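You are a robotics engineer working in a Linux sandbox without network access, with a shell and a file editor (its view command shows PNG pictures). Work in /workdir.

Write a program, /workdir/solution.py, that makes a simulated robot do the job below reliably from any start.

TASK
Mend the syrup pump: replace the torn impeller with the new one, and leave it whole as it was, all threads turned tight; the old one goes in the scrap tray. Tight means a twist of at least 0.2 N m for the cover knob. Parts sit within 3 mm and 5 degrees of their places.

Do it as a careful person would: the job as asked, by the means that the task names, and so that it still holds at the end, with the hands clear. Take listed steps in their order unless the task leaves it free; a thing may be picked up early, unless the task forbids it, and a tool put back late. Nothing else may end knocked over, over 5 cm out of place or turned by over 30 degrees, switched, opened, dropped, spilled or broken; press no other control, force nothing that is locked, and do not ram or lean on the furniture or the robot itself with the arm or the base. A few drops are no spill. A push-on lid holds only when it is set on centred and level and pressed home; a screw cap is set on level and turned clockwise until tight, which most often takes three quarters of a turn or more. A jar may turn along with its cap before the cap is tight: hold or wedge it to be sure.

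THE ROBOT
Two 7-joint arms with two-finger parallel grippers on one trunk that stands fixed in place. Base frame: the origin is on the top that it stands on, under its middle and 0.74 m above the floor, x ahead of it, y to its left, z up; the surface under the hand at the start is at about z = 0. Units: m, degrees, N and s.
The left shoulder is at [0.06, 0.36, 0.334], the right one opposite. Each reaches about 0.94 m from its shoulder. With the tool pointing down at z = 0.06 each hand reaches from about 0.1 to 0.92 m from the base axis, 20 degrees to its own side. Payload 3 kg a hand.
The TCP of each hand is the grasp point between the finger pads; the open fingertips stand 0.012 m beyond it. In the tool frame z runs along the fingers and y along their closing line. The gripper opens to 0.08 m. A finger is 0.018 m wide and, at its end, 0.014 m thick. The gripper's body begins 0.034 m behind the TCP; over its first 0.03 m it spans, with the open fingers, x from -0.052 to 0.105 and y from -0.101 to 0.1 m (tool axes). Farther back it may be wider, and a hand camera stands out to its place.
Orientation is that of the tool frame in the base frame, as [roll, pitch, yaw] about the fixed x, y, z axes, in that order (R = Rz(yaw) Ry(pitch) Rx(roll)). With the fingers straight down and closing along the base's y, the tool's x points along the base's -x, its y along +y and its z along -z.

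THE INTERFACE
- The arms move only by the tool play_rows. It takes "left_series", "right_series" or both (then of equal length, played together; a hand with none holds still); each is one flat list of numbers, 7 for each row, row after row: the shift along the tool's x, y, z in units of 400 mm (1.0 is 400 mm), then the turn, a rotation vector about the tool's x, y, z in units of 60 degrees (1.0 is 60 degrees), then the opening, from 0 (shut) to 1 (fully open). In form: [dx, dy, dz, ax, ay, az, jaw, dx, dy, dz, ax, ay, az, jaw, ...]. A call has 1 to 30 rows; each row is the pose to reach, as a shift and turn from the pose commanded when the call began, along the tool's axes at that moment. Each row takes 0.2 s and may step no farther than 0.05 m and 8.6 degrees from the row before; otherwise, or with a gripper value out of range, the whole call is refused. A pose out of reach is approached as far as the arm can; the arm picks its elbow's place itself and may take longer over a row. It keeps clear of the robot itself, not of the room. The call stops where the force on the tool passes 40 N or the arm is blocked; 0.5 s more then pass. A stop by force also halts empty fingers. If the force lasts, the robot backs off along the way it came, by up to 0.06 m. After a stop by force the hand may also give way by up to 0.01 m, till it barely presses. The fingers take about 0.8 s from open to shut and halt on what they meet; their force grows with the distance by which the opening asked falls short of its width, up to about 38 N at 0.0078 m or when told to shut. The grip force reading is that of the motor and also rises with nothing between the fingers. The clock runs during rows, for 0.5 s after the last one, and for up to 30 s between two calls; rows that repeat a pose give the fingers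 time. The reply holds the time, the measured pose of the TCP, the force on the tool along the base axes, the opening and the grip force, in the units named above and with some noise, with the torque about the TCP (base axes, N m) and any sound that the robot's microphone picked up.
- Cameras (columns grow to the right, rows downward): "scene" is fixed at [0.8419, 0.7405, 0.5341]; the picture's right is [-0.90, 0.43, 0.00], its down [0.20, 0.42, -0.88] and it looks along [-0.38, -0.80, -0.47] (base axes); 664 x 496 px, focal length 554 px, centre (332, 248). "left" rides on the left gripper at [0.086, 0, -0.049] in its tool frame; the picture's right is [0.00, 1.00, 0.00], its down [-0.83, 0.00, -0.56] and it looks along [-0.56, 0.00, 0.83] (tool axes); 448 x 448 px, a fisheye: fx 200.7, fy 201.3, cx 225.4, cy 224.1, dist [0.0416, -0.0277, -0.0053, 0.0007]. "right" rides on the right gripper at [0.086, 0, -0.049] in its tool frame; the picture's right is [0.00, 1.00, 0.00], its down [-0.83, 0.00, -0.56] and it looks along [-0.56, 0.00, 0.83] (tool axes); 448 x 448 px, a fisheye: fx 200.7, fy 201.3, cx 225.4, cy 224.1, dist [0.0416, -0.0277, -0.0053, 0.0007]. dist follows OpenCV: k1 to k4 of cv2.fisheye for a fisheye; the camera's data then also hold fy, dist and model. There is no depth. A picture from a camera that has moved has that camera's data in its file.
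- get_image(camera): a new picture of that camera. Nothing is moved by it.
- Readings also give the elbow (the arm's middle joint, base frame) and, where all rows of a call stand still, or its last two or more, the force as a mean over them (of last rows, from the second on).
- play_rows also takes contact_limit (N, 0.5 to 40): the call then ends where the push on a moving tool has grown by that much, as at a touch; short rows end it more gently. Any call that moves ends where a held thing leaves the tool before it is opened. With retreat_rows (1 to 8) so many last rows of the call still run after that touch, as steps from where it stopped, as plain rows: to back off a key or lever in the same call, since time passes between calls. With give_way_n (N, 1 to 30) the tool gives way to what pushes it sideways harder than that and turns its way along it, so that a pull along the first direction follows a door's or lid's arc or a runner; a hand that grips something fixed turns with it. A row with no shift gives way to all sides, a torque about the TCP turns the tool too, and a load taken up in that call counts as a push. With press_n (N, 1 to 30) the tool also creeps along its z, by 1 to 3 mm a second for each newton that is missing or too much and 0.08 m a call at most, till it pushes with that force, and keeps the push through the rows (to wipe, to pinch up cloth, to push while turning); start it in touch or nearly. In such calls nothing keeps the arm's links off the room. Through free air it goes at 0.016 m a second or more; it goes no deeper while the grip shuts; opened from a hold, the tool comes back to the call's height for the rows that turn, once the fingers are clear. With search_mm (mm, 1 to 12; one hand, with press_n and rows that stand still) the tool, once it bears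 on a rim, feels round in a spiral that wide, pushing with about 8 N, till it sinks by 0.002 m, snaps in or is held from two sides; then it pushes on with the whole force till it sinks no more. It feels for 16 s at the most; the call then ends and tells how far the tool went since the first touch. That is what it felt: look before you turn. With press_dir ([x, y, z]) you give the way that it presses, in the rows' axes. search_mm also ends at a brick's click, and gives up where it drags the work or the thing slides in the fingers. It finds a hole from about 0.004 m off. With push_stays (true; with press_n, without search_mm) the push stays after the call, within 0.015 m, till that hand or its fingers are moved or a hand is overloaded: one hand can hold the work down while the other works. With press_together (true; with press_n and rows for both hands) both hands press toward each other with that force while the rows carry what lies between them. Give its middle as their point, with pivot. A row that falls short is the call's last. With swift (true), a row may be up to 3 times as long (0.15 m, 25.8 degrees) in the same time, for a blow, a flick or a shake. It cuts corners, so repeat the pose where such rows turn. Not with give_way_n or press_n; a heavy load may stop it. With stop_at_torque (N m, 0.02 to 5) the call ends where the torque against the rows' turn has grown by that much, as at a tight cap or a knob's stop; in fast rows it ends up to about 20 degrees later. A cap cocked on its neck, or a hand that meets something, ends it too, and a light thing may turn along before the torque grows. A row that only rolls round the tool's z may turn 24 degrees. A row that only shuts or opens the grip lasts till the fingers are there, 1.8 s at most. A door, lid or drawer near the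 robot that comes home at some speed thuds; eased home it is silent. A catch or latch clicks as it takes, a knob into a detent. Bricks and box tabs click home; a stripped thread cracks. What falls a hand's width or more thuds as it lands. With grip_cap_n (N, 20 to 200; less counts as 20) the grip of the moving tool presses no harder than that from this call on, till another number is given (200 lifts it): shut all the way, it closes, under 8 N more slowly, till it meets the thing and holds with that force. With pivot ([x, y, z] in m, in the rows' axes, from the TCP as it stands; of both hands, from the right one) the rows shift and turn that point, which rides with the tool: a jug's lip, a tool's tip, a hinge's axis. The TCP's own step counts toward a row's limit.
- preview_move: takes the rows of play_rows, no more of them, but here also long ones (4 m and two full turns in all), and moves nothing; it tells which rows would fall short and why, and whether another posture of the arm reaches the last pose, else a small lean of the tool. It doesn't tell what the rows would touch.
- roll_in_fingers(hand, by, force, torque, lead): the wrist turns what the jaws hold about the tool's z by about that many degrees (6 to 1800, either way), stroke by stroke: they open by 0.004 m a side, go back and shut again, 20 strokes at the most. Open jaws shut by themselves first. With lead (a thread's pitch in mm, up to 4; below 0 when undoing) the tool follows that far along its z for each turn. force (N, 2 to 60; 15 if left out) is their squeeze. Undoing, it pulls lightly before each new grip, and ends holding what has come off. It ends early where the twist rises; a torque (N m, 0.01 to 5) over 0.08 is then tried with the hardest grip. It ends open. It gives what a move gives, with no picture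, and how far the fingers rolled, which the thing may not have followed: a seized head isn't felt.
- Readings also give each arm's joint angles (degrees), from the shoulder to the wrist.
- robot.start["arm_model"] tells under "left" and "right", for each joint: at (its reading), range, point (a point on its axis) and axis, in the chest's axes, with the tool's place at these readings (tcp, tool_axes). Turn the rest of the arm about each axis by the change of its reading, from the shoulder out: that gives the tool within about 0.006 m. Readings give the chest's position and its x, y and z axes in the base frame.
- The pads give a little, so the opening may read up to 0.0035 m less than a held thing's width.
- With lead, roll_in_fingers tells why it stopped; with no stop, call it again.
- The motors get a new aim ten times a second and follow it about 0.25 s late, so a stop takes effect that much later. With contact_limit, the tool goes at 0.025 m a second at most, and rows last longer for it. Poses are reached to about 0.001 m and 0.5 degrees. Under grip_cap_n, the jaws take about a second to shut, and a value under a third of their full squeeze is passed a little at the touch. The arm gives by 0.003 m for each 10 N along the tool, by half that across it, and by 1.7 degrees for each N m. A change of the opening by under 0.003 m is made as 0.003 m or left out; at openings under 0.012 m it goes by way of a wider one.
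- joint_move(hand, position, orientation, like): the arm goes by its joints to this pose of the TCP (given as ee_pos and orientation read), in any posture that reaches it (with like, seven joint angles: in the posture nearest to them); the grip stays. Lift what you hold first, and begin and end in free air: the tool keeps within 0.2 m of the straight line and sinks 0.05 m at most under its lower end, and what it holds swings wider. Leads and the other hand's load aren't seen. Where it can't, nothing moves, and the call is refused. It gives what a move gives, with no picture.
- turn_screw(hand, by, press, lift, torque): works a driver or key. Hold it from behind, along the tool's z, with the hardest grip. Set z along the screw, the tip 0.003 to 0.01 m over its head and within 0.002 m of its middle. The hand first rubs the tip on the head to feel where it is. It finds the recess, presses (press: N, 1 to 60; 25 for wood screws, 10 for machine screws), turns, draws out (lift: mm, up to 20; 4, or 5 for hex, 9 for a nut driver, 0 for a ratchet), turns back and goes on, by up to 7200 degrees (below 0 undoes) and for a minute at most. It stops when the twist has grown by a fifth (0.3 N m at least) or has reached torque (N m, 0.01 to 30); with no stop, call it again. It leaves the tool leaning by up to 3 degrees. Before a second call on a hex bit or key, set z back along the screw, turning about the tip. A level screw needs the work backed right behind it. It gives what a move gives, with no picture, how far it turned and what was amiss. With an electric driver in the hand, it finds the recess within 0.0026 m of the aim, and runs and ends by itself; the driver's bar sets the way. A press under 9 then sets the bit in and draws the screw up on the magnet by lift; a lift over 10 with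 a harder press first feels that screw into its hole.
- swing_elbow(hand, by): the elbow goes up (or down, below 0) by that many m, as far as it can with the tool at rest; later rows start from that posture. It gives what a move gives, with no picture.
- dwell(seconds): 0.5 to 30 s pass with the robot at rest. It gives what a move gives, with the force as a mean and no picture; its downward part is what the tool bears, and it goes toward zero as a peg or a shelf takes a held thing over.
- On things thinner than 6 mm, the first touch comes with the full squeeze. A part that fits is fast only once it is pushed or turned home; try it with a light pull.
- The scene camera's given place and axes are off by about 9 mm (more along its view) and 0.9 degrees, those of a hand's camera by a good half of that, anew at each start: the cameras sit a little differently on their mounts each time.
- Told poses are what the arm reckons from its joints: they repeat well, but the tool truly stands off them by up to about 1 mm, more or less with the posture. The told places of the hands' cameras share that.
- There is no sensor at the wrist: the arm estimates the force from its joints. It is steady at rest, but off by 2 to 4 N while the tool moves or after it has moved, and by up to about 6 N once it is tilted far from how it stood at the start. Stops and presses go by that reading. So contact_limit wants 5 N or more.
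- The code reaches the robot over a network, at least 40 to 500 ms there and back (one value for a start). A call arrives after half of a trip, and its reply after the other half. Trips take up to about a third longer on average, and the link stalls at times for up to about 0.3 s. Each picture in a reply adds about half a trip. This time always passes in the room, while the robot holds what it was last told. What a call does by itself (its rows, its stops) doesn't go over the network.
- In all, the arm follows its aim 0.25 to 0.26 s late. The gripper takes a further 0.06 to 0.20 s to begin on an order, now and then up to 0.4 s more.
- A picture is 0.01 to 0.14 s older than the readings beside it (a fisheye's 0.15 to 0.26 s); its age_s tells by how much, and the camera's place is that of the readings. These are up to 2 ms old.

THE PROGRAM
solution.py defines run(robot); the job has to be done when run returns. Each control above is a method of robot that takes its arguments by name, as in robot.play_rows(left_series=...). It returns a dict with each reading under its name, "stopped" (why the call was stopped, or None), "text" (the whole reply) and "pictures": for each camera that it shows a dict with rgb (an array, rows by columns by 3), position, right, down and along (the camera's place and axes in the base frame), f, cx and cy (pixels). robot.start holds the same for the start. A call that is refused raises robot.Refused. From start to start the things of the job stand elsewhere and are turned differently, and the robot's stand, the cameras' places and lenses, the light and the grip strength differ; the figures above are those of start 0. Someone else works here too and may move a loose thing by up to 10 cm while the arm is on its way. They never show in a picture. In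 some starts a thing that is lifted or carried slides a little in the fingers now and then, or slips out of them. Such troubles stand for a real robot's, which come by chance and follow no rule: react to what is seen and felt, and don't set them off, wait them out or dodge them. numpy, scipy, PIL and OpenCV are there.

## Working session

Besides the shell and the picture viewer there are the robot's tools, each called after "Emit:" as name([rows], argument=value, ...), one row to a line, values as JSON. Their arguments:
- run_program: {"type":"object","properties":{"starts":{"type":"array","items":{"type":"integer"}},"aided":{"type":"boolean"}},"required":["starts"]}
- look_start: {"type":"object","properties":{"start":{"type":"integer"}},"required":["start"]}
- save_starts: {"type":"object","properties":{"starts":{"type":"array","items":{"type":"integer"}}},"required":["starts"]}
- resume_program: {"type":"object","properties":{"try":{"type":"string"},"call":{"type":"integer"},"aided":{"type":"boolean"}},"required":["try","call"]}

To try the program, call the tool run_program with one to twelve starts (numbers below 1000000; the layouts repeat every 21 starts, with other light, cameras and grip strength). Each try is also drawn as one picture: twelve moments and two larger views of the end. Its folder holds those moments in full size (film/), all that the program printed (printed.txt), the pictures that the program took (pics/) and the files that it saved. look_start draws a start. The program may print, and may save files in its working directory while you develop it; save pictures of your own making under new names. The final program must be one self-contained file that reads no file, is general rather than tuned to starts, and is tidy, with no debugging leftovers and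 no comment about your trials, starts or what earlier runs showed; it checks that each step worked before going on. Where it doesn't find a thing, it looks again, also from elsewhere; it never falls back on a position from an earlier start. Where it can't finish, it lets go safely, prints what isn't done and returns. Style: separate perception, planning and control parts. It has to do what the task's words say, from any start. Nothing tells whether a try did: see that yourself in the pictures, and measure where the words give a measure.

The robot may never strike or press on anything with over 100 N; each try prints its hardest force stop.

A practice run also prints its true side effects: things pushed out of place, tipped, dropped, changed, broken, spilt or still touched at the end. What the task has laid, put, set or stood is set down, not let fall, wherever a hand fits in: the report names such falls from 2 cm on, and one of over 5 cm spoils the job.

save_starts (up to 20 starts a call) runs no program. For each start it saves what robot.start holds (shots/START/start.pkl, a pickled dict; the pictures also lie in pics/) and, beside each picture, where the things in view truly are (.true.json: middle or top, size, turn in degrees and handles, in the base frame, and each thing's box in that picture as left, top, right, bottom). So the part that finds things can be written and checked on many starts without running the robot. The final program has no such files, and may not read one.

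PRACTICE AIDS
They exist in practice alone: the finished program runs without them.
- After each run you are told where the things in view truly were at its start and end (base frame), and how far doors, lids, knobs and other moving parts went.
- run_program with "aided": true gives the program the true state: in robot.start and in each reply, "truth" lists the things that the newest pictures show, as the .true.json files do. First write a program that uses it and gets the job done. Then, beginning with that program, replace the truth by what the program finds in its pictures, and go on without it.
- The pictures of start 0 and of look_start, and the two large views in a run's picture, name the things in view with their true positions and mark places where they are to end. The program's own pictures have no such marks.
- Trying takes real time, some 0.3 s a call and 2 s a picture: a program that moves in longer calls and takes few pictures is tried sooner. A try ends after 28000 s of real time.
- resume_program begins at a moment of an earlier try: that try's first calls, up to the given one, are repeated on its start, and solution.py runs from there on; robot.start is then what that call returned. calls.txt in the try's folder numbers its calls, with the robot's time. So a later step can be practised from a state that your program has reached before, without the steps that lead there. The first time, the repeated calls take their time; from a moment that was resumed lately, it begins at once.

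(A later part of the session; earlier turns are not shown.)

```bash
cd /workdir; ls; wc -l src/*.py
```

```text
D.pkl
X.pkl
base.py
build.sh
clean.py
dev.py
dev2.py
devdrop.py
devreach.py
devtail.py
dv.py
e1.py
e2.py
layouts.txt
lg.sh
m0r.pkl
mont.py
pics
runs
sf2.py
sf3.py
shapefit.py
shots
solution.py
src
src_v1
src_v2
st.py
start0
t1.py
t2.py
t3.py
t4.py
v
  201 src/a_geom.py
  211 src/b_parts.py
   91 src/c_view.py
  129 src/d_fit.py
  246 src/e_see.py
  268 src/f_plan.py
  150 src/g_arm.py
  401 src/h_job.py
   13 src/head.py
 1710 total
```

```bash
cd /workdir; cat src/head.py src/a_geom.py src/b_parts.py src/f_plan.py
```

```text
"""Mends the syrup pump: takes it apart, scraps the torn impeller, fits the new one and closes it again."""

import collections
import contextlib
import functools
import math

import cv2
import numpy as np
from scipy.spatial import ConvexHull
from scipy.spatial.transform import Rotation


# ---------------------------------------------------------------------------
# Geometry
# ---------------------------------------------------------------------------

UP = np.array([0.0, 0.0, 1.0])


def frame(position=(0, 0, 0), rotation=None):
    """A 4 x 4 pose from a position and a rotation matrix."""
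    pose = np.eye(4)
    pose[:3, 3] = position
    if rotation is not None:
        pose[:3, :3] = rotation
    return pose


def turn(axis, degrees):
    return Rotation.from_euler(axis, degrees, degrees=True).as_matrix()


def upright(x, y, z, yaw=0.0):
    return frame((x, y, z), turn("z", yaw))


def nudge(step):
    """A pose from a shift (m) and a rotation vector (degrees)."""
    return frame(step[:3], cv2.Rodrigues(np.radians(np.asarray(step[3:6], float)))[0])


def step_of(pose):
    """The shift and the rotation vector of a pose."""
    return np.r_[pose[:3, 3], Rotation.from_matrix(pose[:3, :3]).as_rotvec(degrees=True)]


def inverse(pose):
    return frame(-pose[:3, :3].T @ pose[:3, 3], pose[:3, :3].T)


def apply(pose, points):
    return np.asarray(points, float) @ pose[:3, :3].T + pose[:3, 3]


def shifted(pose, shift):
    """The pose moved along the base's axes."""
    return frame(shift) @ pose


def raised(pose, height):
    return shifted(pose, (0, 0, height))


def turned(pose, degrees):
    """The pose turned about the vertical through its origin."""
    return frame(pose[:3, 3], turn("z", degrees) @ pose[:3, :3])


def unit(vectors):
    return vectors / np.maximum(np.linalg.norm(vectors, axis=-1, keepdims=True), 1e-12)


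def wrap(angle, period=360.0):
    return (angle + period / 2) % period - period / 2


def heading(pose):
    return math.degrees(math.atan2(pose[1, 0], pose[0, 0]))


def lean(pose):
    """The angle between a pose's z axis and the vertical."""
    return math.degrees(math.acos(np.clip(pose[2, 2], -1, 1)))


def gap(a, b):
    """The level distance between two poses."""
    return float(np.linalg.norm(a[:2, 3] - b[:2, 3]))


def ring(radius, centre=(0, 0), sides=24, phase=0.0):
    angles = np.radians(phase) + np.arange(sides) * 2 * np.pi / sides
    return np.c_[np.cos(angles), np.sin(angles)] * radius + centre


def oblong(length, width, corner=0.0):
    """The outline of a rectangle with rounded corners."""
    corners = [(i * (length / 2 - corner), j * (width / 2 - corner)) for i in (-1, 1) for j in (-1, 1)]
    return np.vstack([ring(corner, c, 16) for c in corners]) if corner else np.array(corners)


def loft(*layers):
    """The points of (outline, height) layers."""
    return np.vstack([np.c_[outline, np.full(len(outline), z)] for outline, z in layers])


def prism(outline, low, high):
    return loft((outline, low), (outline, high))


def block(xs, ys, zs):
    return np.array([(x, y, z) for x in xs for y in ys for z in zs], float)


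class Solid:
    """The convex hull of some points. A mark has edges but hides nothing; a bulk only hides."""

    def __init__(self, points, colour, role="body"):
        self.hull = ConvexHull(points)
        self.corners = self.hull.points[self.hull.vertices]
        self.planes = np.unique(self.hull.equations.round(7), axis=0)
        self.colour, self.role = colour, role
        self.centre = self.corners.mean(0)
        self.radius = np.linalg.norm(self.corners - self.centre, axis=1).max()

    def edges(self, spacing):
        """Rows of point, direction, both faces' normals and the length that the point stands for."""
        hull, rows = self.hull, []
        for i, neighbours in enumerate(hull.neighbors):
            for j in neighbours[neighbours > i]:
                first, second = hull.equations[i, :3], hull.equations[j, :3]
                if first @ second < 0.9999:
                    a, b = hull.points[np.intersect1d(hull.simplices[i], hull.simplices[j])]
                    length = np.linalg.norm(b - a)
                    count = max(1, round(length / spacing))
                    rows += [np.r_[a + (b - a) * (k + 0.5) / count, (b - a) / length, first, second, length / count]
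                             for k in range(count)]
        return np.array(rows)

    def skin(self, spacing):
        """Points all over the surface."""
        points = []
        for a, b, c in self.hull.points[self.hull.simplices]:
            count = math.ceil(np.linalg.norm([b - a, c - a, c - b], axis=1).max() / spacing)
            u, v = np.triu_indices(count + 1)
            points.append(a + np.outer(u, b - a) / count + np.outer(count - v, c - a) / count)
        return np.vstack(points)

    def entry(self, origin, rays):
        """How far each unit ray runs before it enters."""
        result = np.full(len(rays), np.inf)
        offset = self.centre - origin
        near = offset @ offset - (rays @ offset) ** 2 < self.radius ** 2
        if near.any():
            slope = rays[near] @ self.planes[:, :3].T
            slope[slope == 0] = 1e-12
            run = -(self.planes[:, :3] @ origin + self.planes[:, 3]) / slope
            enter = np.where(slope < 0, run, -np.inf).max(1)
            leave = np.where(slope > 0, run, np.inf).min(1)
            result[near] = np.where((enter < leave) & (enter > 0), enter, np.inf)
        return result

    def distance(self, points):
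        """A lower bound of each point's distance; negative inside."""
        return (points @ self.planes[:, :3].T + self.planes[:, 3]).max(1)


class Shape:
    """A rigid thing made of convex solids, with sample points along its edges."""

    def __init__(self, solids, spacing=0.002):
        self.solids = solids
        self.bodies = [s for s in solids if s.role != "mark"]
        rows = []
        for solid in solids:
            if solid.role != "bulk":
                edges = solid.edges(spacing)
                rows.append(edges[edges[:, 2] > solid.centre[2]] if solid.role == "mark"
                            else edges[self.exposed(solid, edges)])
        rows = np.vstack(rows) if rows else np.zeros((0, 13))
        self.points, self.tangents, self.first, self.second = (rows[:, k:k + 3] for k in (0, 3, 6, 9))
        self.lengths = rows[:, 12]
        self.sharp = (self.first * self.second).sum(1) < 0.6
        self.corners = np.vstack([s.corners for s in self.bodies])

    def skin(self):
        points = np.vstack([s.skin(0.004) for s in self.bodies])
        return points[np.unique((points / 0.005).round(), axis=0, return_index=True)[1]]

    def core(self):
        """Points all through the inside."""
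        spans = zip(self.corners.min(0) + 0.001, self.corners.max(0))
        points = block(*(np.arange(low, high, 0.003) for low, high in spans))
        return points[self.distance(points) < 0]

    def exposed(self, solid, edges):
        """Which edges of a solid are neither buried in the others nor flush with them."""
        others = [s for s in self.bodies if s is not solid]
        points, first, second = edges[:, :3], edges[:, 6:9], edges[:, 9:12]
        one, two, both = (np.any([s.distance(points + 2e-4 * way) < 0 for s in others] or [points[:, 0] > 9], axis=0)
                          for way in (first - second, second - first, first + second))
        return ~(one & two) & ((one == two) | both)

    def outline(self, eye):
        """Indices of the edge points that face an eye."""
        sight = eye - self.points
        first, second = (self.first * sight).sum(1) > 0, (self.second * sight).sum(1) > 0
        return np.flatnonzero((first != second) | (self.sharp & first))

    def distance(self, points):
        return np.min([s.distance(points) for s in self.bodies], axis=0)
# ---------------------------------------------------------------------------
# The parts. Each frame lies under the part's middle; jaws close along its y.
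# ---------------------------------------------------------------------------

GREY, TEAL, DARK, BLUE, RED = range(1, 6)

WORK_X, WORK_Y = (0.26, 0.74), (-0.48, 0.48)
BOARD_TOP = 0.008
RAIL_TOP = 0.007
RAIL_PLACES = ((-0.2, 0.0), (-0.2, -0.1))
STUD_X = 0.046
BASE_TOP = 0.048
RIM_TOP = 0.084
STUD_TOP = 0.108
PUMP_LEDGES = [(-0.04, BASE_TOP), (0.04, BASE_TOP)] + [(0, z) for z in (0.066, 0.076, 0.084, 0.092, 0.1, 0.108, 0.118)]
PITCH = 0.001
TRAY_FLOOR = 0.004
FLANGE = np.vstack([ring(0.029, sides=48), ring(0.012, (STUD_X, 0)), ring(0.012, (-STUD_X, 0))])


def spun(outline, degrees):
    return outline @ turn("z", degrees)[:2, :2].T


def hole(radius, x, height, sides=24):
    return Solid(prism(ring(radius, (x, 0), sides), height - 0.0005, height), GREY, "mark")


def pump_shape():
    def pipe(radius, start, end):
        return prism(ring(radius, (0, 0.0712), 16), start, end)[:, [0, 2, 1]]

    layers = []
    for angle in np.radians([0, 30, 60, 90]):
        inset, rise = 0.008 * (1 - np.cos(angle)), 0.008 * np.sin(angle)
        outline = oblong(0.15 - 2 * inset, 0.0997 - 2 * inset, 0.0082 - inset)
        layers += [(outline, 0.0392 + rise), (outline, 0.0094 - rise)]
    outer, inner = ring(0.029, sides=18), ring(0.0233, sides=18)
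    solids = [Solid(loft(*layers), TEAL),
              Solid(prism(ring(0.026), 0.046, 0.058), TEAL, "bulk"),
              Solid(prism(outer, 0.058, 0.064), GREY, "bulk"),
              hole(0.029, 0, RIM_TOP, 36), hole(0.023, 0, RIM_TOP, 36)]
    solids += [Solid(prism(np.array([outer[k - 1], outer[k], inner[k - 1], inner[k]]), 0.064, RIM_TOP), GREY, "bulk")
               for k in range(18)]
    for side in (-1, 1):
        solids += [Solid(block((side * 0.026, side * 0.0545), (-0.008, 0.008), (0.072, RIM_TOP)), GREY),
                   Solid(pipe(0.007, side * 0.026, side * 0.0524), GREY, "bulk"),
                   Solid(pipe(0.0108, side * 0.0524, side * 0.055), GREY),
                   Solid(prism(ring(0.003, (side * STUD_X, 0), 12), RIM_TOP, STUD_TOP - 0.001), GREY)]
    return Shape(solids)


def knob_shape():
    lobes = np.vstack([ring(0.0056, (0.0093, 0), 12), ring(0.0056, (-0.0093, 0), 12), [(0, 0.0125), (0, -0.0125)]])
    heads = [loft((o, 0.0216), (o, 0.030), (o * 0.905, 0.032)) for o in (spun(lobes, a) for a in (0, 60, 120))]
    return Shape([Solid(prism(ring(0.0082, sides=16), 0, 0.003), GREY),
                  Solid(loft((ring(0.0082, sides=16), 0.003), (ring(0.0087, sides=16), 0.0216)), DARK)]
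                 + [Solid(head, DARK) for head in heads], 0.0015)


def impeller_shape(colour):
    blades = [Solid(prism(spun(oblong(0.0412, 0.003), a), 0, 0.019), colour) for a in (30, 90, 150)]
    return Shape([Solid(prism(ring(0.0089), 0, 0.036), colour), hole(0.0042, 0, 0.036, 6)] + blades, 0.0015)


def rails_shape():
    return Shape([Solid(prism(oblong(0.004, 0.06) + (x + side * 0.025, y), 0, RAIL_TOP), GREY)
                  for x, y in RAIL_PLACES for side in (-1, 1)], 0.003)


class Kind:
    """What a sort of thing looks like and how it is held.

    period is the turn that leaves it unchanged, least_score the match from which it counts as seen,
    and falls are the ways it may lie: spun about its axis by the first angle, then tipped by the second.
    """

    def __init__(self, shape, colour, period, least_score=0.6, grip=(0.0, 0.0, 0.0), falls=(), soft=False):
        self.shape, self.colour, self.period, self.least_score = shape, colour, period, least_score
        self.grip_height, self.width, self.opening = grip
        self.falls, self.soft, self.flat = falls, soft, period == 180
        self.radius = np.linalg.norm(shape.corners[:, :2], axis=1).max()
        self.middle = UP * shape.corners[:, 2].max() / 2

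    def lying(self, rotation):
        """Its pose when it is turned so and lies at the origin."""
        lowest = min((self.shape.corners @ rotation[2]).min(), 0)
        return frame(np.r_[-(rotation @ self.middle)[:2], -lowest], rotation)


FLAT_FALLS = ((90, 22), (90, 42), (22, 35), (-22, 35), (22, 62), (-22, 62), (22, 88), (-22, 88))
STUD_HOLES = [hole(0.004, STUD_X, 0.008), hole(0.004, -STUD_X, 0.008)]
BOSS = loft((ring(0.016), 0.008), (ring(0.016), 0.024), (ring(0.014), 0.026))

BOARD = Kind(Shape([Solid(prism(oblong(0.72, 0.3294, 0.012), -0.008, 0), GREY)], 0.006), GREY, 180)
RAILS = Kind(rails_shape(), None, 360)
PUMP = Kind(pump_shape(), TEAL, 180, 0.5)
TRAY = Kind(Shape([Solid(loft((oblong(0.095, 0.085, 0.008), 0), (oblong(0.1, 0.09, 0.011), 0.024)), RED)], 0.003),
            RED, 180, 0.4)
KNOB = Kind(knob_shape(), DARK, 60, 0.52, (0.0325, 0.028, 0.042), ((0, 77), (30, 77), (0, 180)))
COVER = Kind(Shape([Solid(prism(FLANGE, 0, 0.008), GREY), Solid(BOSS, GREY)] + STUD_HOLES),
             None, 180, 0.6, (0.023, 0.032, 0.05), FLAT_FALLS + ((0, 180), (22, 120), (-22, 120)))
PLATE = Kind(Shape([Solid(prism(FLANGE, 0, 0.008), GREY), hole(0.0105, 0, 0.008)] + STUD_HOLES),
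             None, 180, 0.6, (0.011, 0.058, 0.074), FLAT_FALLS)
OLD_IMPELLER = Kind(impeller_shape(DARK), DARK, 60, 0.42, (0.0335, 0.016, 0.03), ((30, 35), (30, 90), (0, 90)), True)
NEW_IMPELLER = Kind(impeller_shape(BLUE), BLUE, 60, 0.58, (0.0335, 0.016, 0.034), ((30, 35), (30, 90), (0, 90)), True)

PAD = Shape([Solid(np.vstack([block((-0.009, 0.009), (0.0002, 0.009), (-0.0056,)),
                              block((-0.009, 0.009), (-0.0002, 0.0095), (0.0094,))]), DARK)], 0.0015)
FINGER = Shape([Solid(block((-0.009, 0.0088), (0.0096, 0.015), (0.009, -0.007)), GREY, "bulk"),
                Solid(np.vstack([block((-0.009, 0.009), (0.008, 0.016), (-0.007,)),
                                 block((-0.011, 0.011), (0.017, 0.028), (-0.024,))]), GREY, "bulk"),
                Solid(block((-0.011, 0.011), (0.012, 0.028), (-0.024, -0.04)), GREY, "bulk")])


def finger_frames(opening):
    """Where both fingers' faces lie in the tool's frame."""
    return [frame((0, opening / 2, 0)), frame((0, -opening / 2, 0), turn("z", 180))]


class Thing:
    """One thing of the job and where it was last known to be.

    seat is its place in the pump's frame, soft_turn the turn of the jaws at which it was felt to squash.
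    """

    def __init__(self, name, kind, seat=None, fitted=False):
        self.name, self.kind, self.seat, self.fitted = name, kind, seat, fitted
        self.pose, self.lost, self.soft_turn = None, False, None

    @property
    def body(self):
        return self.kind.shape, self.pose

    @property
    def toppled(self):
        return self.pose is not None and lean(self.pose) > 12

    @property
    def opening(self):
        """How far the jaws open around it."""
        return max(self.kind.opening, 0.056 * self.toppled)


class Scene:
    """All things of the job."""

    def __init__(self):
        self.board, self.rails = Thing("board", BOARD), Thing("rails", RAILS)
        self.pump, self.tray = Thing("pump", PUMP), Thing("scrap tray", TRAY)
< truncated lines 365-393 >
...change = heading(inverse(pose) @ thing.pose)
            pose = pose @ upright(0, 0, 0, change - wrap(change, thing.kind.period))
        if thing is self.pump:
            self.set_pump(pose)
            return
        x, y, z = pose[:3, 3]
        thing.lost = False
        thing.fitted = (lean(pose) < 8 and thing.seat is not None and gap(pose, self.seat(thing)) < 0.004
                        and z > self.seat(thing)[2, 3] - 0.004)
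        if thing.fitted:
            x, y, lowest = self.seat(thing)[:3, 3]
            z = max(z, lowest)
        level = thing.fitted or math.radians(lean(pose)) * thing.kind.radius < 0.002
        for floor in self.board.pose[2, 3] + np.array([0, RAIL_TOP * thing.kind.flat]):
            z = floor if abs(z - floor) < 0.0035 else z
        thing.pose = upright(x, y, z, heading(pose)) if level else pose

    def others(self, *things):
        return [t for t in self.things if t.pose is not None and not t.lost and t not in things]

    def admits(self, thing, pose):
        """Whether a thing can be at a pose: resting on something, and inside nothing."""
        shape, others = thing.kind.shape, self.others(self.board, *self.group(thing))
        core, skins = apply(pose, shape.core), np.vstack([apply(t.pose, t.kind.shape.skin) for t in others])
        if any((t.kind.shape.distance(apply(inverse(t.pose), core)) < 0).mean() > 0.2
               for t in others if t is not self.tray):
            return False
        return (apply(pose, shape.corners)[:, 2].min() < self.board.pose[2, 3] + 0.006
                or shape.distance(apply(inverse(pose), skins + 0.003 * UP)).min() < 0.002)

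    def group(self, thing):
        """A thing and all that moves with it."""
        return self.assembly() if thing is self.pump else [thing]
# ---------------------------------------------------------------------------
# Planning. A place of a hand is (x, y, z, yaw, tilt, roll). At yaw 0 its camera
# is on the robot's side, a positive tilt about the jaws' closing line lifts the
# camera, and a roll slants that line.
# ---------------------------------------------------------------------------

FINGERTIP = 0.012
HOVER = 0.04
JAW_PLAY = 0.016
REACH = 0.74
SEARCH_HEIGHT = 0.23
MEETING_POINT = (0.52, 0.0, 0.32)
POINTING_DOWN = np.diag([-1.0, 1.0, -1.0])
PALM = Shape([Solid(block((-0.03, 0.03), (-0.103, 0.103), (-0.034, -0.11)), GREY, "bulk"),
              Solid(block((-0.054, 0.107), (-0.028, 0.028), (-0.034, -0.09)), GREY, "bulk"),
              Solid(loft((ring(0.055, sides=12), -0.11), (ring(0.08, sides=12), -0.25)), GREY, "bulk")])
JAW = Shape([Solid(np.vstack([block((-0.01, 0.01), (0, 0.015), (FINGERTIP, -0.007)),
                              block((-0.011, 0.011), (0, 0.028), (-0.024, -0.034))]), GREY, "bulk")])

Grip = collections.namedtuple("Grip", "place opening")


def make_place(point, yaw, tilt=0.0, roll=0.0):
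    return np.r_[point, yaw, tilt, roll]


def hand_pose(place):
    return frame(place[:3], turn("ZXY", (place[3], place[5], 180 + place[4])))


def place_of(pose, near_yaw):
    x, y, z = pose[:3, 1]
    yaw = near_yaw + wrap(math.degrees(math.atan2(-x, y)) - near_yaw)
    roll = math.degrees(math.atan2(z, math.hypot(x, y)))
    along = turn("ZXY", (yaw, roll, 180)).T @ pose[:3, 2]
    return make_place(pose[:3, 3], yaw, math.degrees(math.atan2(along[0], along[2])), roll)


def above(place, height):
    return place + make_place(UP * height, 0)


def behind(place, distance):
    return place - make_place(hand_pose(place)[:3, 2] * distance, 0)


def hold_of(grasp):
    """The hand's place in the frame of the thing that it holds."""
    return place_of(inverse(grasp), 0)


def clamped(grasp):
    """A grasp with the thing's axis square to the closing line, where the jaws force it to be."""
    hold = hold_of(grasp)
    return inverse(hand_pose(make_place(hold[:3], *hold[3:5]))) if abs(hold[5]) < 17 else grasp


def slant(grasp):
    """How far a held thing leans when the hand points straight down."""
    return lean(frame(rotation=POINTING_DOWN) @ grasp)


def outward(side, point):
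    """The level line from an arm's shoulder to a point."""
    return np.array([point[0] - 0.06, point[1] - side * 0.36, 0])


def mid_yaw(side, point):
    """The yaw at which an arm's wrist is in the middle of its range."""
    x, y, _ = outward(side, point)
    return math.degrees(math.atan2(y, x)) - side * 45


def reachable_yaws(side, point, yaw, period, margin=150):
    middle = mid_yaw(side, point)
    return np.arange(yaw + period * math.ceil((middle - margin - yaw) / period), middle + margin, period)


def strain(side, place):
    """How far a place takes the wrist from its ease. Fingers that point back at the shoulder bend it most."""
    backward = max(0, -hand_pose(place)[:3, 2] @ unit(outward(side, place)))
    return 0.1 * abs(place[3] - mid_yaw(side, place)) + math.hypot(*place[4:]) + 40 * backward


class Surroundings:
    """What a hand has to keep clear of: the things, the board and the leaflet that leans back behind it."""

    def __init__(self, scene, *skipped):
        self.points = np.vstack([apply(t.pose, t.kind.shape.skin) for t in scene.others(scene.board, *skipped)])
        self.floor = scene.board.pose[2, 3]
        self.back = scene.board.pose[:3, 1] * -np.sign(scene.board.pose[0, 1])
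        self.edge = scene.board.pose[:3, 3] @ self.back + 0.18

    def room(self, place, opening):
        """The least distance of the hand from anything, at a place and on the way to it and from it."""
        tool = hand_pose(place)
        near = self.points[np.linalg.norm(self.points[:, :2] - place[:2], axis=1) < 0.25]
        shifts = (0 * UP, 0.025 * UP, -0.5 * HOVER * tool[:3, 2], -HOVER * tool[:3, 2])
        local = np.vstack([apply(inverse(tool), near - shift) for shift in shifts] + [UP])
        corners = apply(tool, PALM.corners)
        return min(PALM.distance(local).min(),
                   *(JAW.distance(apply(inverse(f), local)).min() for f in finger_frames(opening)),
                   2 * (corners[:, 2].min() - self.floor),
                   0.87 * (self.edge + 0.53 * corners[:, 2] - corners @ self.back).min())

    def clearing(self, pose):
        """How far a spot lies from the leaflet and from all that is higher than the rails."""
        points = self.points[self.points[:, 2] > self.floor + RAIL_TOP + 0.0005]
        return min(np.linalg.norm(points[:, :2] - pose[:2, 3], axis=1).min(), self.edge - pose[:3, 3] @ self.back)

    def roomiest(self, side, grips):
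        """Of some grips, the one with enough room that strains the wrist least, and its room."""
        rooms = [self.room(*grip) for grip in grips]
        best = int(np.argmax([min(room, 0.015) * 1e4 - strain(side, grip.place) for grip, room in zip(grips, rooms)]))
        return grips[best], rooms[best]

    def best_for_righting(self, side, thing, grips):
        """Of the grips with room, the one from which the hand can stand a thing most upright."""
        def cost(grip):
            return 10 * lean(footing(thing.kind, inverse(hand_pose(grip.place)) @ thing.pose)) + strain(side, grip.place)

        return min((grip for grip in grips if self.room(*grip) > 0.003), key=cost, default=None)


def footing(kind, grasp):
    """A held thing's pose when it is set down at the origin, as upright as the ground leaves the hand room for."""
    held = POINTING_DOWN @ grasp[:3, :3]
    axis = unit(np.cross(held[:, 2], UP))
    for angle in np.linspace(slant(grasp), 0, 40):
        pose = kind.lying(nudge(np.r_[0, 0, 0, axis * angle])[:3, :3] @ held)
        if apply(pose @ inverse(grasp), PALM.corners)[:, 2].min() > 0.007:
            break
    return turned(pose, -heading(pose))


def axial_grips(scene, thing, height, yaws, tilts, lift):
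    """Grips with level jaws at a height along a thing's axis, or as low as the fingertips can go."""
    x, y, z = apply(thing.pose, (0, 0, height))
    floor = min(scene.board.pose[2, 3], apply(thing.pose, thing.kind.shape.corners)[:, 2].min())
    grips = []
    for tilt in tilts:
        tip, corner = FINGERTIP * math.cos(math.radians(tilt)), 0.009 * abs(math.sin(math.radians(tilt)))
        level = max(z + corner / 2, floor + tip + corner + 0.0005) + lift
        grips += [Grip(make_place((x, y, level), yaw, tilt), thing.opening) for yaw in yaws]
    return grips


def square_grip(side, scene, thing, around, lift):
    """The grip from straight above, with the jaws on two faces that do not squash."""
    kind, facing = thing.kind, heading(thing.pose)
    yaws = reachable_yaws(side, thing.pose[:3, 3], facing, kind.period)
    if thing.soft_turn is not None:
        yaws = yaws[abs(wrap(yaws - facing - thing.soft_turn, 180)) > 30]
    grip, room = around.roomiest(side, axial_grips(scene, thing, kind.grip_height, yaws, [0], lift))
    return grip if room > 0.004 or thing.fitted else None


def righting_grip(side, scene, thing, around, lift):
    """A grip across a toppled thing's axis, from which the hand can stand it up again."""
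    x, y, _ = thing.pose[:3, 2]
    yaws = reachable_yaws(side, thing.pose[:3, 3], math.degrees(math.atan2(y, x)), 180, 125)
    height = thing.kind.grip_height - 0.003 * (not thing.kind.flat)
    return around.best_for_righting(side, thing, axial_grips(scene, thing, height, yaws, range(-24, 45, 4), lift))


def flange_grip(side, scene, thing, around, lift):
    """A grip on a flat part's flange: across its width from either face, or pinching its rim."""
    holds = [Grip(behind(make_place((0, 0, 0.004), yaw, face + tilt), 0.007 + lift / 3), PLATE.opening)
             for yaw in (0, 180) for face in (0, 180) for tilt in range(-20, 21, 10)]
    for yaw in range(0, 360, 15):
        rim = FLANGE[np.argmax(FLANGE @ turn("z", yaw)[:2, 0])]
        holds += [Grip(behind(make_place((*rim, 0.004), yaw, 90, roll), 0.002 + lift / 3), 0.028) for roll in (-90, 90)]
    middle, grips = mid_yaw(side, thing.pose[:3, 3]), []
    for hold, opening in holds:
        tool = thing.pose @ hand_pose(hold)
        place = place_of(tool, middle)
        lowest = min(apply(tool @ f, JAW.corners)[:, 2].min() for f in finger_frames(opening))
        if abs(place[3] - middle) < 125 and math.hypot(*place[4:]) < 55 and lowest > around.floor:
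            grips.append(Grip(place, opening))
    return around.best_for_righting(side, thing, grips)


def any_grip(side, scene, thing, around, lift):
    """A grip that will do to bring a thing into the open."""
    kind = thing.kind
    heights = (0.026, 0.012) if thing.toppled and not kind.flat else (kind.grip_height,)
    yaws = reachable_yaws(side, thing.pose[:3, 3], heading(thing.pose), 180 if kind is PLATE else 15, 140)
    grips = [grip for height in heights for grip in axial_grips(scene, thing, height, yaws, range(-20, 41, 10), lift)]
    grip, room = around.roomiest(side, grips)
    return grip if room > 0 else None


def plan_grip(side, scene, thing):
    """How the hand takes a thing: in the best way that has room, if need be less deeply."""
    if not thing.toppled:
        ways = (square_grip, any_grip)
    elif not thing.kind.flat:
        ways = (righting_grip, any_grip)
    elif thing.kind is COVER and lean(thing.pose) < 100:
        ways = (righting_grip, flange_grip, any_grip)
    else:
        ways = (flange_grip,)
    around = Surroundings(scene, thing)
    return next(filter(None, (way(side, scene, thing, around, lift) for way in ways for lift in (0, 0.0035, 0.007))), None)


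def plan_handover(side, thing):
    """The grip from its top by which a hand takes a thing that is held out to it."""
    point, yaw = UP * (thing.kind.grip_height + 0.002), -90 * side
    places = [place_of(thing.pose @ hand_pose(make_place(point, spin)), yaw) for spin in (0, 180)]
    return Grip(min(places, key=lambda place: abs(place[3] - yaw)), thing.opening)


def place_near(target, grasp, period, yaw):
    """The hand's place with a held thing at a target, which is turned by whole periods to suit a yaw."""
    change = yaw - place_of(target @ inverse(grasp), yaw)[3]
    return place_of(turned(target, change - wrap(change, period)) @ inverse(grasp), yaw)


def plan_release(arm, around, target, period):
    """The best of those places, and its room."""
    first = place_of(target @ inverse(arm.grasp), 0)
    yaws = reachable_yaws(arm.side, first, first[3], period, 150 if math.hypot(*first[4:]) < 10 else 135)
    grips = [Grip(place_near(target, arm.grasp, period, yaw), arm.width + JAW_PLAY) for yaw in yaws]
    grip, room = around.roomiest(arm.side, grips)
    return grip.place, room


def plan_rest(arm, scene, avoided):
    """A spot to lay the load down, and the hand's place there.

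    Flat parts go on the rails, small ones near the pump, and what is held askew where there is most room.
    """
    kind, board, around = arm.load.kind, scene.board.pose, Surroundings(scene, arm.load)
    rails = [scene.rails.pose @ upright(x, y, RAIL_TOP) for x, y in RAIL_PLACES]
    wish = rails[0][:2, 3] if kind.flat else scene.pump.pose[:2, 3] + (-0.07, arm.side * 0.15)
    spots = [board @ upright(x, y, 0) for x in np.arange(-0.3, 0.301, 0.02) for y in np.arange(-0.12, 0.121, 0.02)]
    spots = [spot for spot in spots if min(gap(spot, r) for r in rails) > 0.07 + kind.radius]
    spots.sort(key=lambda spot: np.linalg.norm(spot[:2, 3] - wish))
    on_rails = kind.flat and slant(arm.grasp) < 20
    if on_rails:
        spots = (rails[::-1] if kind is COVER else rails) + spots
    elif slant(arm.grasp) >= 20:
        spots.sort(key=lambda spot: (arm.side * (spot - board)[1, 3] < 0, -min(around.clearing(spot), 0.14)))
    lying = footing(kind, arm.grasp)
    for spot in spots:
        if (np.linalg.norm(outward(arm.side, spot[:3, 3])) < REACH and all(gap(spot, a) > 0.04 for a in avoided)
                and around.clearing(spot) > max(kind.radius + 0.008, 0.04)):
            place, room = plan_release(arm, around, spot @ lying, 180 if on_rails else 30)
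            if room > 0.01:
                return spot, place
    return None, None


def plan_search(side, scene, last):
    """Parts of the board to search, beginning around a last known pose, each with three places to look from."""
    areas = [scene.board.pose @ upright(x, y, 0) for x in (-0.3, -0.1, 0.1, 0.3) for y in (-0.09, 0.09)]
    for area in [last] + sorted(areas, key=lambda area: gap(area, last)):
        x, y = area[:2, 3]
        point = (np.clip(x, 0.42, 0.66), side * np.clip(side * y, -0.12, 0.42), SEARCH_HEIGHT)
        yield x, y, [make_place(point, mid_yaw(side, point) + offset) for offset in (-110, 0, 110)]


def cruising_height(scene, load, grasp):
    """How high the hand has to travel for itself and its load to clear everything."""
    top = max(apply(t.pose, t.kind.shape.corners)[:, 2].max() for t in scene.others(load))
    hang = apply(grasp, load.kind.shape.corners)[:, 2].max() if load else 0
    return top + max(hang, FINGERTIP) + 0.014
```

```bash
cd /workdir; cat src/g_arm.py; sed -n 150,185p src/b_parts.py
```

```text
# ---------------------------------------------------------------------------
# Control
# ---------------------------------------------------------------------------

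FULL_GRIP = 200
STIFFNESS = 2200.0
SINKING_PACE = 0.014


class Trouble(Exception):
    """A step did not work out."""


class Missing(Exception):
    """A thing is nowhere to be seen."""


class Arm:
    """One arm with its gripper and camera. aim is the commanded pose and tool the measured one."""

    def __init__(self, robot, name):
        self.robot, self.name, self.side = robot, name, 1 if name == "left" else -1
        self.load, self.grasp, self.held_width = None, None, 0.0
        self.read(robot.start)
        self.aim, self.opening = self.tool, self.width
        self.yaw = place_of(self.tool, mid_yaw(self.side, self.tool[:3, 3]))[3]
        picture = robot.start["pictures"][name]
        axes = Rotation.from_matrix(np.c_[picture["right"], picture["down"], picture["along"]]).as_matrix()
        self.mount = inverse(self.tool) @ frame(picture["position"], axes)

    def read(self, reply):
        self.tool = frame(reply[self.name + "_ee_pos"], turn("xyz", reply[self.name + "_orientation"]))
        self.force = np.array(reply[self.name + "_wrist_force"])
        self.width = reply[self.name + "_gripper_width"]

    @property
    def place(self):
        return place_of(self.tool, self.yaw)

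    def is_at(self, place, within):
        return (abs(self.place - place) < within).all()

    def play(self, steps, **options):
        """Plays steps of (shift, rotation vector) from the aim. Tells whether they all ran."""
        rows = [float(value) for step in steps
                for value in (*np.divide(step[:3], 0.4), *np.divide(step[3:], 60), min(self.opening / 0.08, 1))]
        reply = self.robot.play_rows(**{self.name + "_series": rows}, **options)
        self.read(reply)
        astray = reply["stopped"] or "out of reach" in reply["text"] or "press_n" in options
        self.aim = self.tool if astray else self.aim @ nudge(steps[-1])
        self.yaw = place_of(self.aim, mid_yaw(self.side, self.tool[:3, 3]))[3]
        if self.load:
            self.load.pose = self.tool @ self.grasp
            if self.width < 0.45 * self.held_width or "left the tool" in (reply["stopped"] or ""):
                thing, self.load = self.load, None
                thing.lost, thing.soft_turn = True, None
                raise Trouble(f"the {thing.name} slipped out of the fingers")
        return not reply["stopped"]

    def move(self, *places, pace=0.035, **options):
        """Goes through places in straight lines, pausing at each. Tells whether it got to the last."""
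        if np.linalg.norm(self.tool[:3, 3] - self.aim[:3, 3]) > 0.0012:
            self.aim = self.tool
        last, path = place_of(self.aim, self.yaw), []
        for place in places:
            change = place - last
            count = math.ceil(max(np.linalg.norm(change[:3]) / pace, -change[2] / SINKING_PACE,
                                  np.linalg.norm(change[3:]) / 7.5, 1e-6))
            path += [last + change * min(k / count, 1) for k in range(1, count + 2)]
            last = path[-1]
        for start in range(0, len(path), 22):
            steps = [step_of(inverse(self.aim) @ hand_pose(place)) for place in path[start:start + 22]]
            count = math.ceil(max(np.linalg.norm(steps[0][:3]) / 0.04, np.linalg.norm(steps[0][3:]) / 8))
            if not self.play(([steps[0] * k / count for k in range(1, count)] + steps)[:30], **options):
                return False
        return True

    def travel(self, place, height):
        """Goes up to a height, across and down to a place, all through free air."""
        for _ in range(3):
            way = [above(end, height - end[2]) for end in (self.place, place) if end[2] < height - 0.002]
            if self.is_at(place, (0.012, 0.012, math.inf, 12, 12, 12)):
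                way = []
            if not self.move(*way, place, pace=0.02 if self.load else 0.035):
                raise Trouble(f"the {self.name} hand was stopped on its way")
            if self.is_at(place, (0.002, 0.002, 0.002, 2, 2, 2)):
                return
        raise Trouble(f"the {self.name} hand could not reach its place")

    def shift(self, shift, pace, **options):
        """Shifts the aim along the tool's axes, which also works while the hand is in touch."""
        count = math.ceil(np.linalg.norm(shift) / pace)
        return self.play([np.r_[shift * min(k / count, 1), 0, 0, 0] for k in range(1, count + 2)], **options)

    def rise(self, height, pace=0.01, **options):
        return self.shift(self.aim[:3, :3].T @ UP * height, pace, **options)

    def let_go(self):
        """Opens the jaws a little and draws them back along the fingers."""
        self.open(self.width + JAW_PLAY)
        self.shift(-HOVER * UP, 0.02)

    def roll(self, degrees, rise=0.0, **options):
        """Turns the upright hand anticlockwise, seen from above."""
        count = math.ceil(abs(degrees) / 23)
        return self.play([np.array([0, 0, -rise, 0, 0, -degrees]) * k / count for k in range(1, count + 1)], **options)

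    def ease(self):
        """Takes back what the hand still presses with."""
        if self.force[2] > 5:
            self.rise((self.force[2] - 2) / STIFFNESS)

    def shut(self, force=FULL_GRIP):
        self.opening = 0.0
        self.play([np.zeros(6)], grip_cap_n=force)

    def open(self, opening):
        self.load, self.opening = None, opening
        self.play([np.zeros(6)])

    def take(self, thing):
        """Notes that the shut fingers hold a thing. Across its axis they level and centre it between them."""
        grasp = clamped(inverse(self.tool) @ thing.pose)
        if abs(grasp[1, 2]) < 0.01:
            grasp[1, 3] = 0
        self.load, self.grasp, self.held_width, thing.fitted = thing, grasp, self.width, False
        if self.squashing:
            thing.soft_turn = hold_of(grasp)[3]

    @property
    def squashing(self):
        """Whether the jaws press a rubber hub out of round."""
        return self.load.kind.soft and self.width < self.load.kind.width - 0.002

    @property
    def holds_squarely(self):
        """Whether the load sits in the fingers as it has to for being fitted."""
        kind = self.load.kind
        if kind.soft and (self.squashing or abs(wrap(hold_of(self.grasp)[3], kind.period)) > 9):
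            return False
        offset = np.linalg.norm(apply(self.grasp, (0, 0, kind.grip_height)))
        return self.spans(kind) and slant(self.grasp) < 4 and offset < 0.0035

    def spans(self, kind):
        """Whether the shut jaws stand as far apart as they should on a thing."""
        return -0.0055 < self.width - kind.width < 0.004

    def look(self):
        picture = self.robot.get_image(camera=self.name)["pictures"][self.name]
        return View(picture, self.tool, self.width, self.mount)
        self.pump, self.tray = Thing("pump", PUMP), Thing("scrap tray", TRAY)
        self.old = Thing("torn impeller", OLD_IMPELLER, upright(0, 0, 0.064, 30), True)
        self.new = Thing("new impeller", NEW_IMPELLER, upright(0, 0, 0.064, 30))
        self.plate = Thing("wear plate", PLATE, upright(0, 0, RIM_TOP), True)
        self.cover = Thing("cover", COVER, upright(0, 0, RIM_TOP + 0.008), True)
        self.knobs = [Thing(f"{name} knob", KNOB, upright(side * STUD_X, 0, RIM_TOP + 0.016, 30), True)
                      for name, side in (("right", -1), ("left", 1))]
        self.things = [self.board, self.rails, self.pump, self.tray, self.old, self.new,
                       self.plate, self.cover] + self.knobs

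    def assembly(self):
        """The pump and all that is fitted to it."""
        return [self.pump] + [t for t in self.things if t.fitted]

    def on_pump(self, thing):
        """A fitted thing's pose in the pump's frame."""
        return thing.seat if thing.pose is None else inverse(self.pump.pose) @ thing.pose

    def set_pump(self, pose):
        for thing in self.assembly()[1:]:
            thing.pose = pose @ self.on_pump(thing)
        self.pump.pose = pose

    def seat(self, thing):
        return self.pump.pose @ thing.seat

    def note(self, thing, pose):
        """Keeps a thing's sighted pose, made exact where it stands level on its seat, the rails or the board."""
        if thing.pose is not None:
            change = heading(inverse(pose) @ thing.pose)
            pose = pose @ upright(0, 0, 0, change - wrap(change, thing.kind.period))
        if thing is self.pump:
            self.set_pump(pose)
            return
        x, y, z = pose[:3, 3]
        thing.lost = False
```

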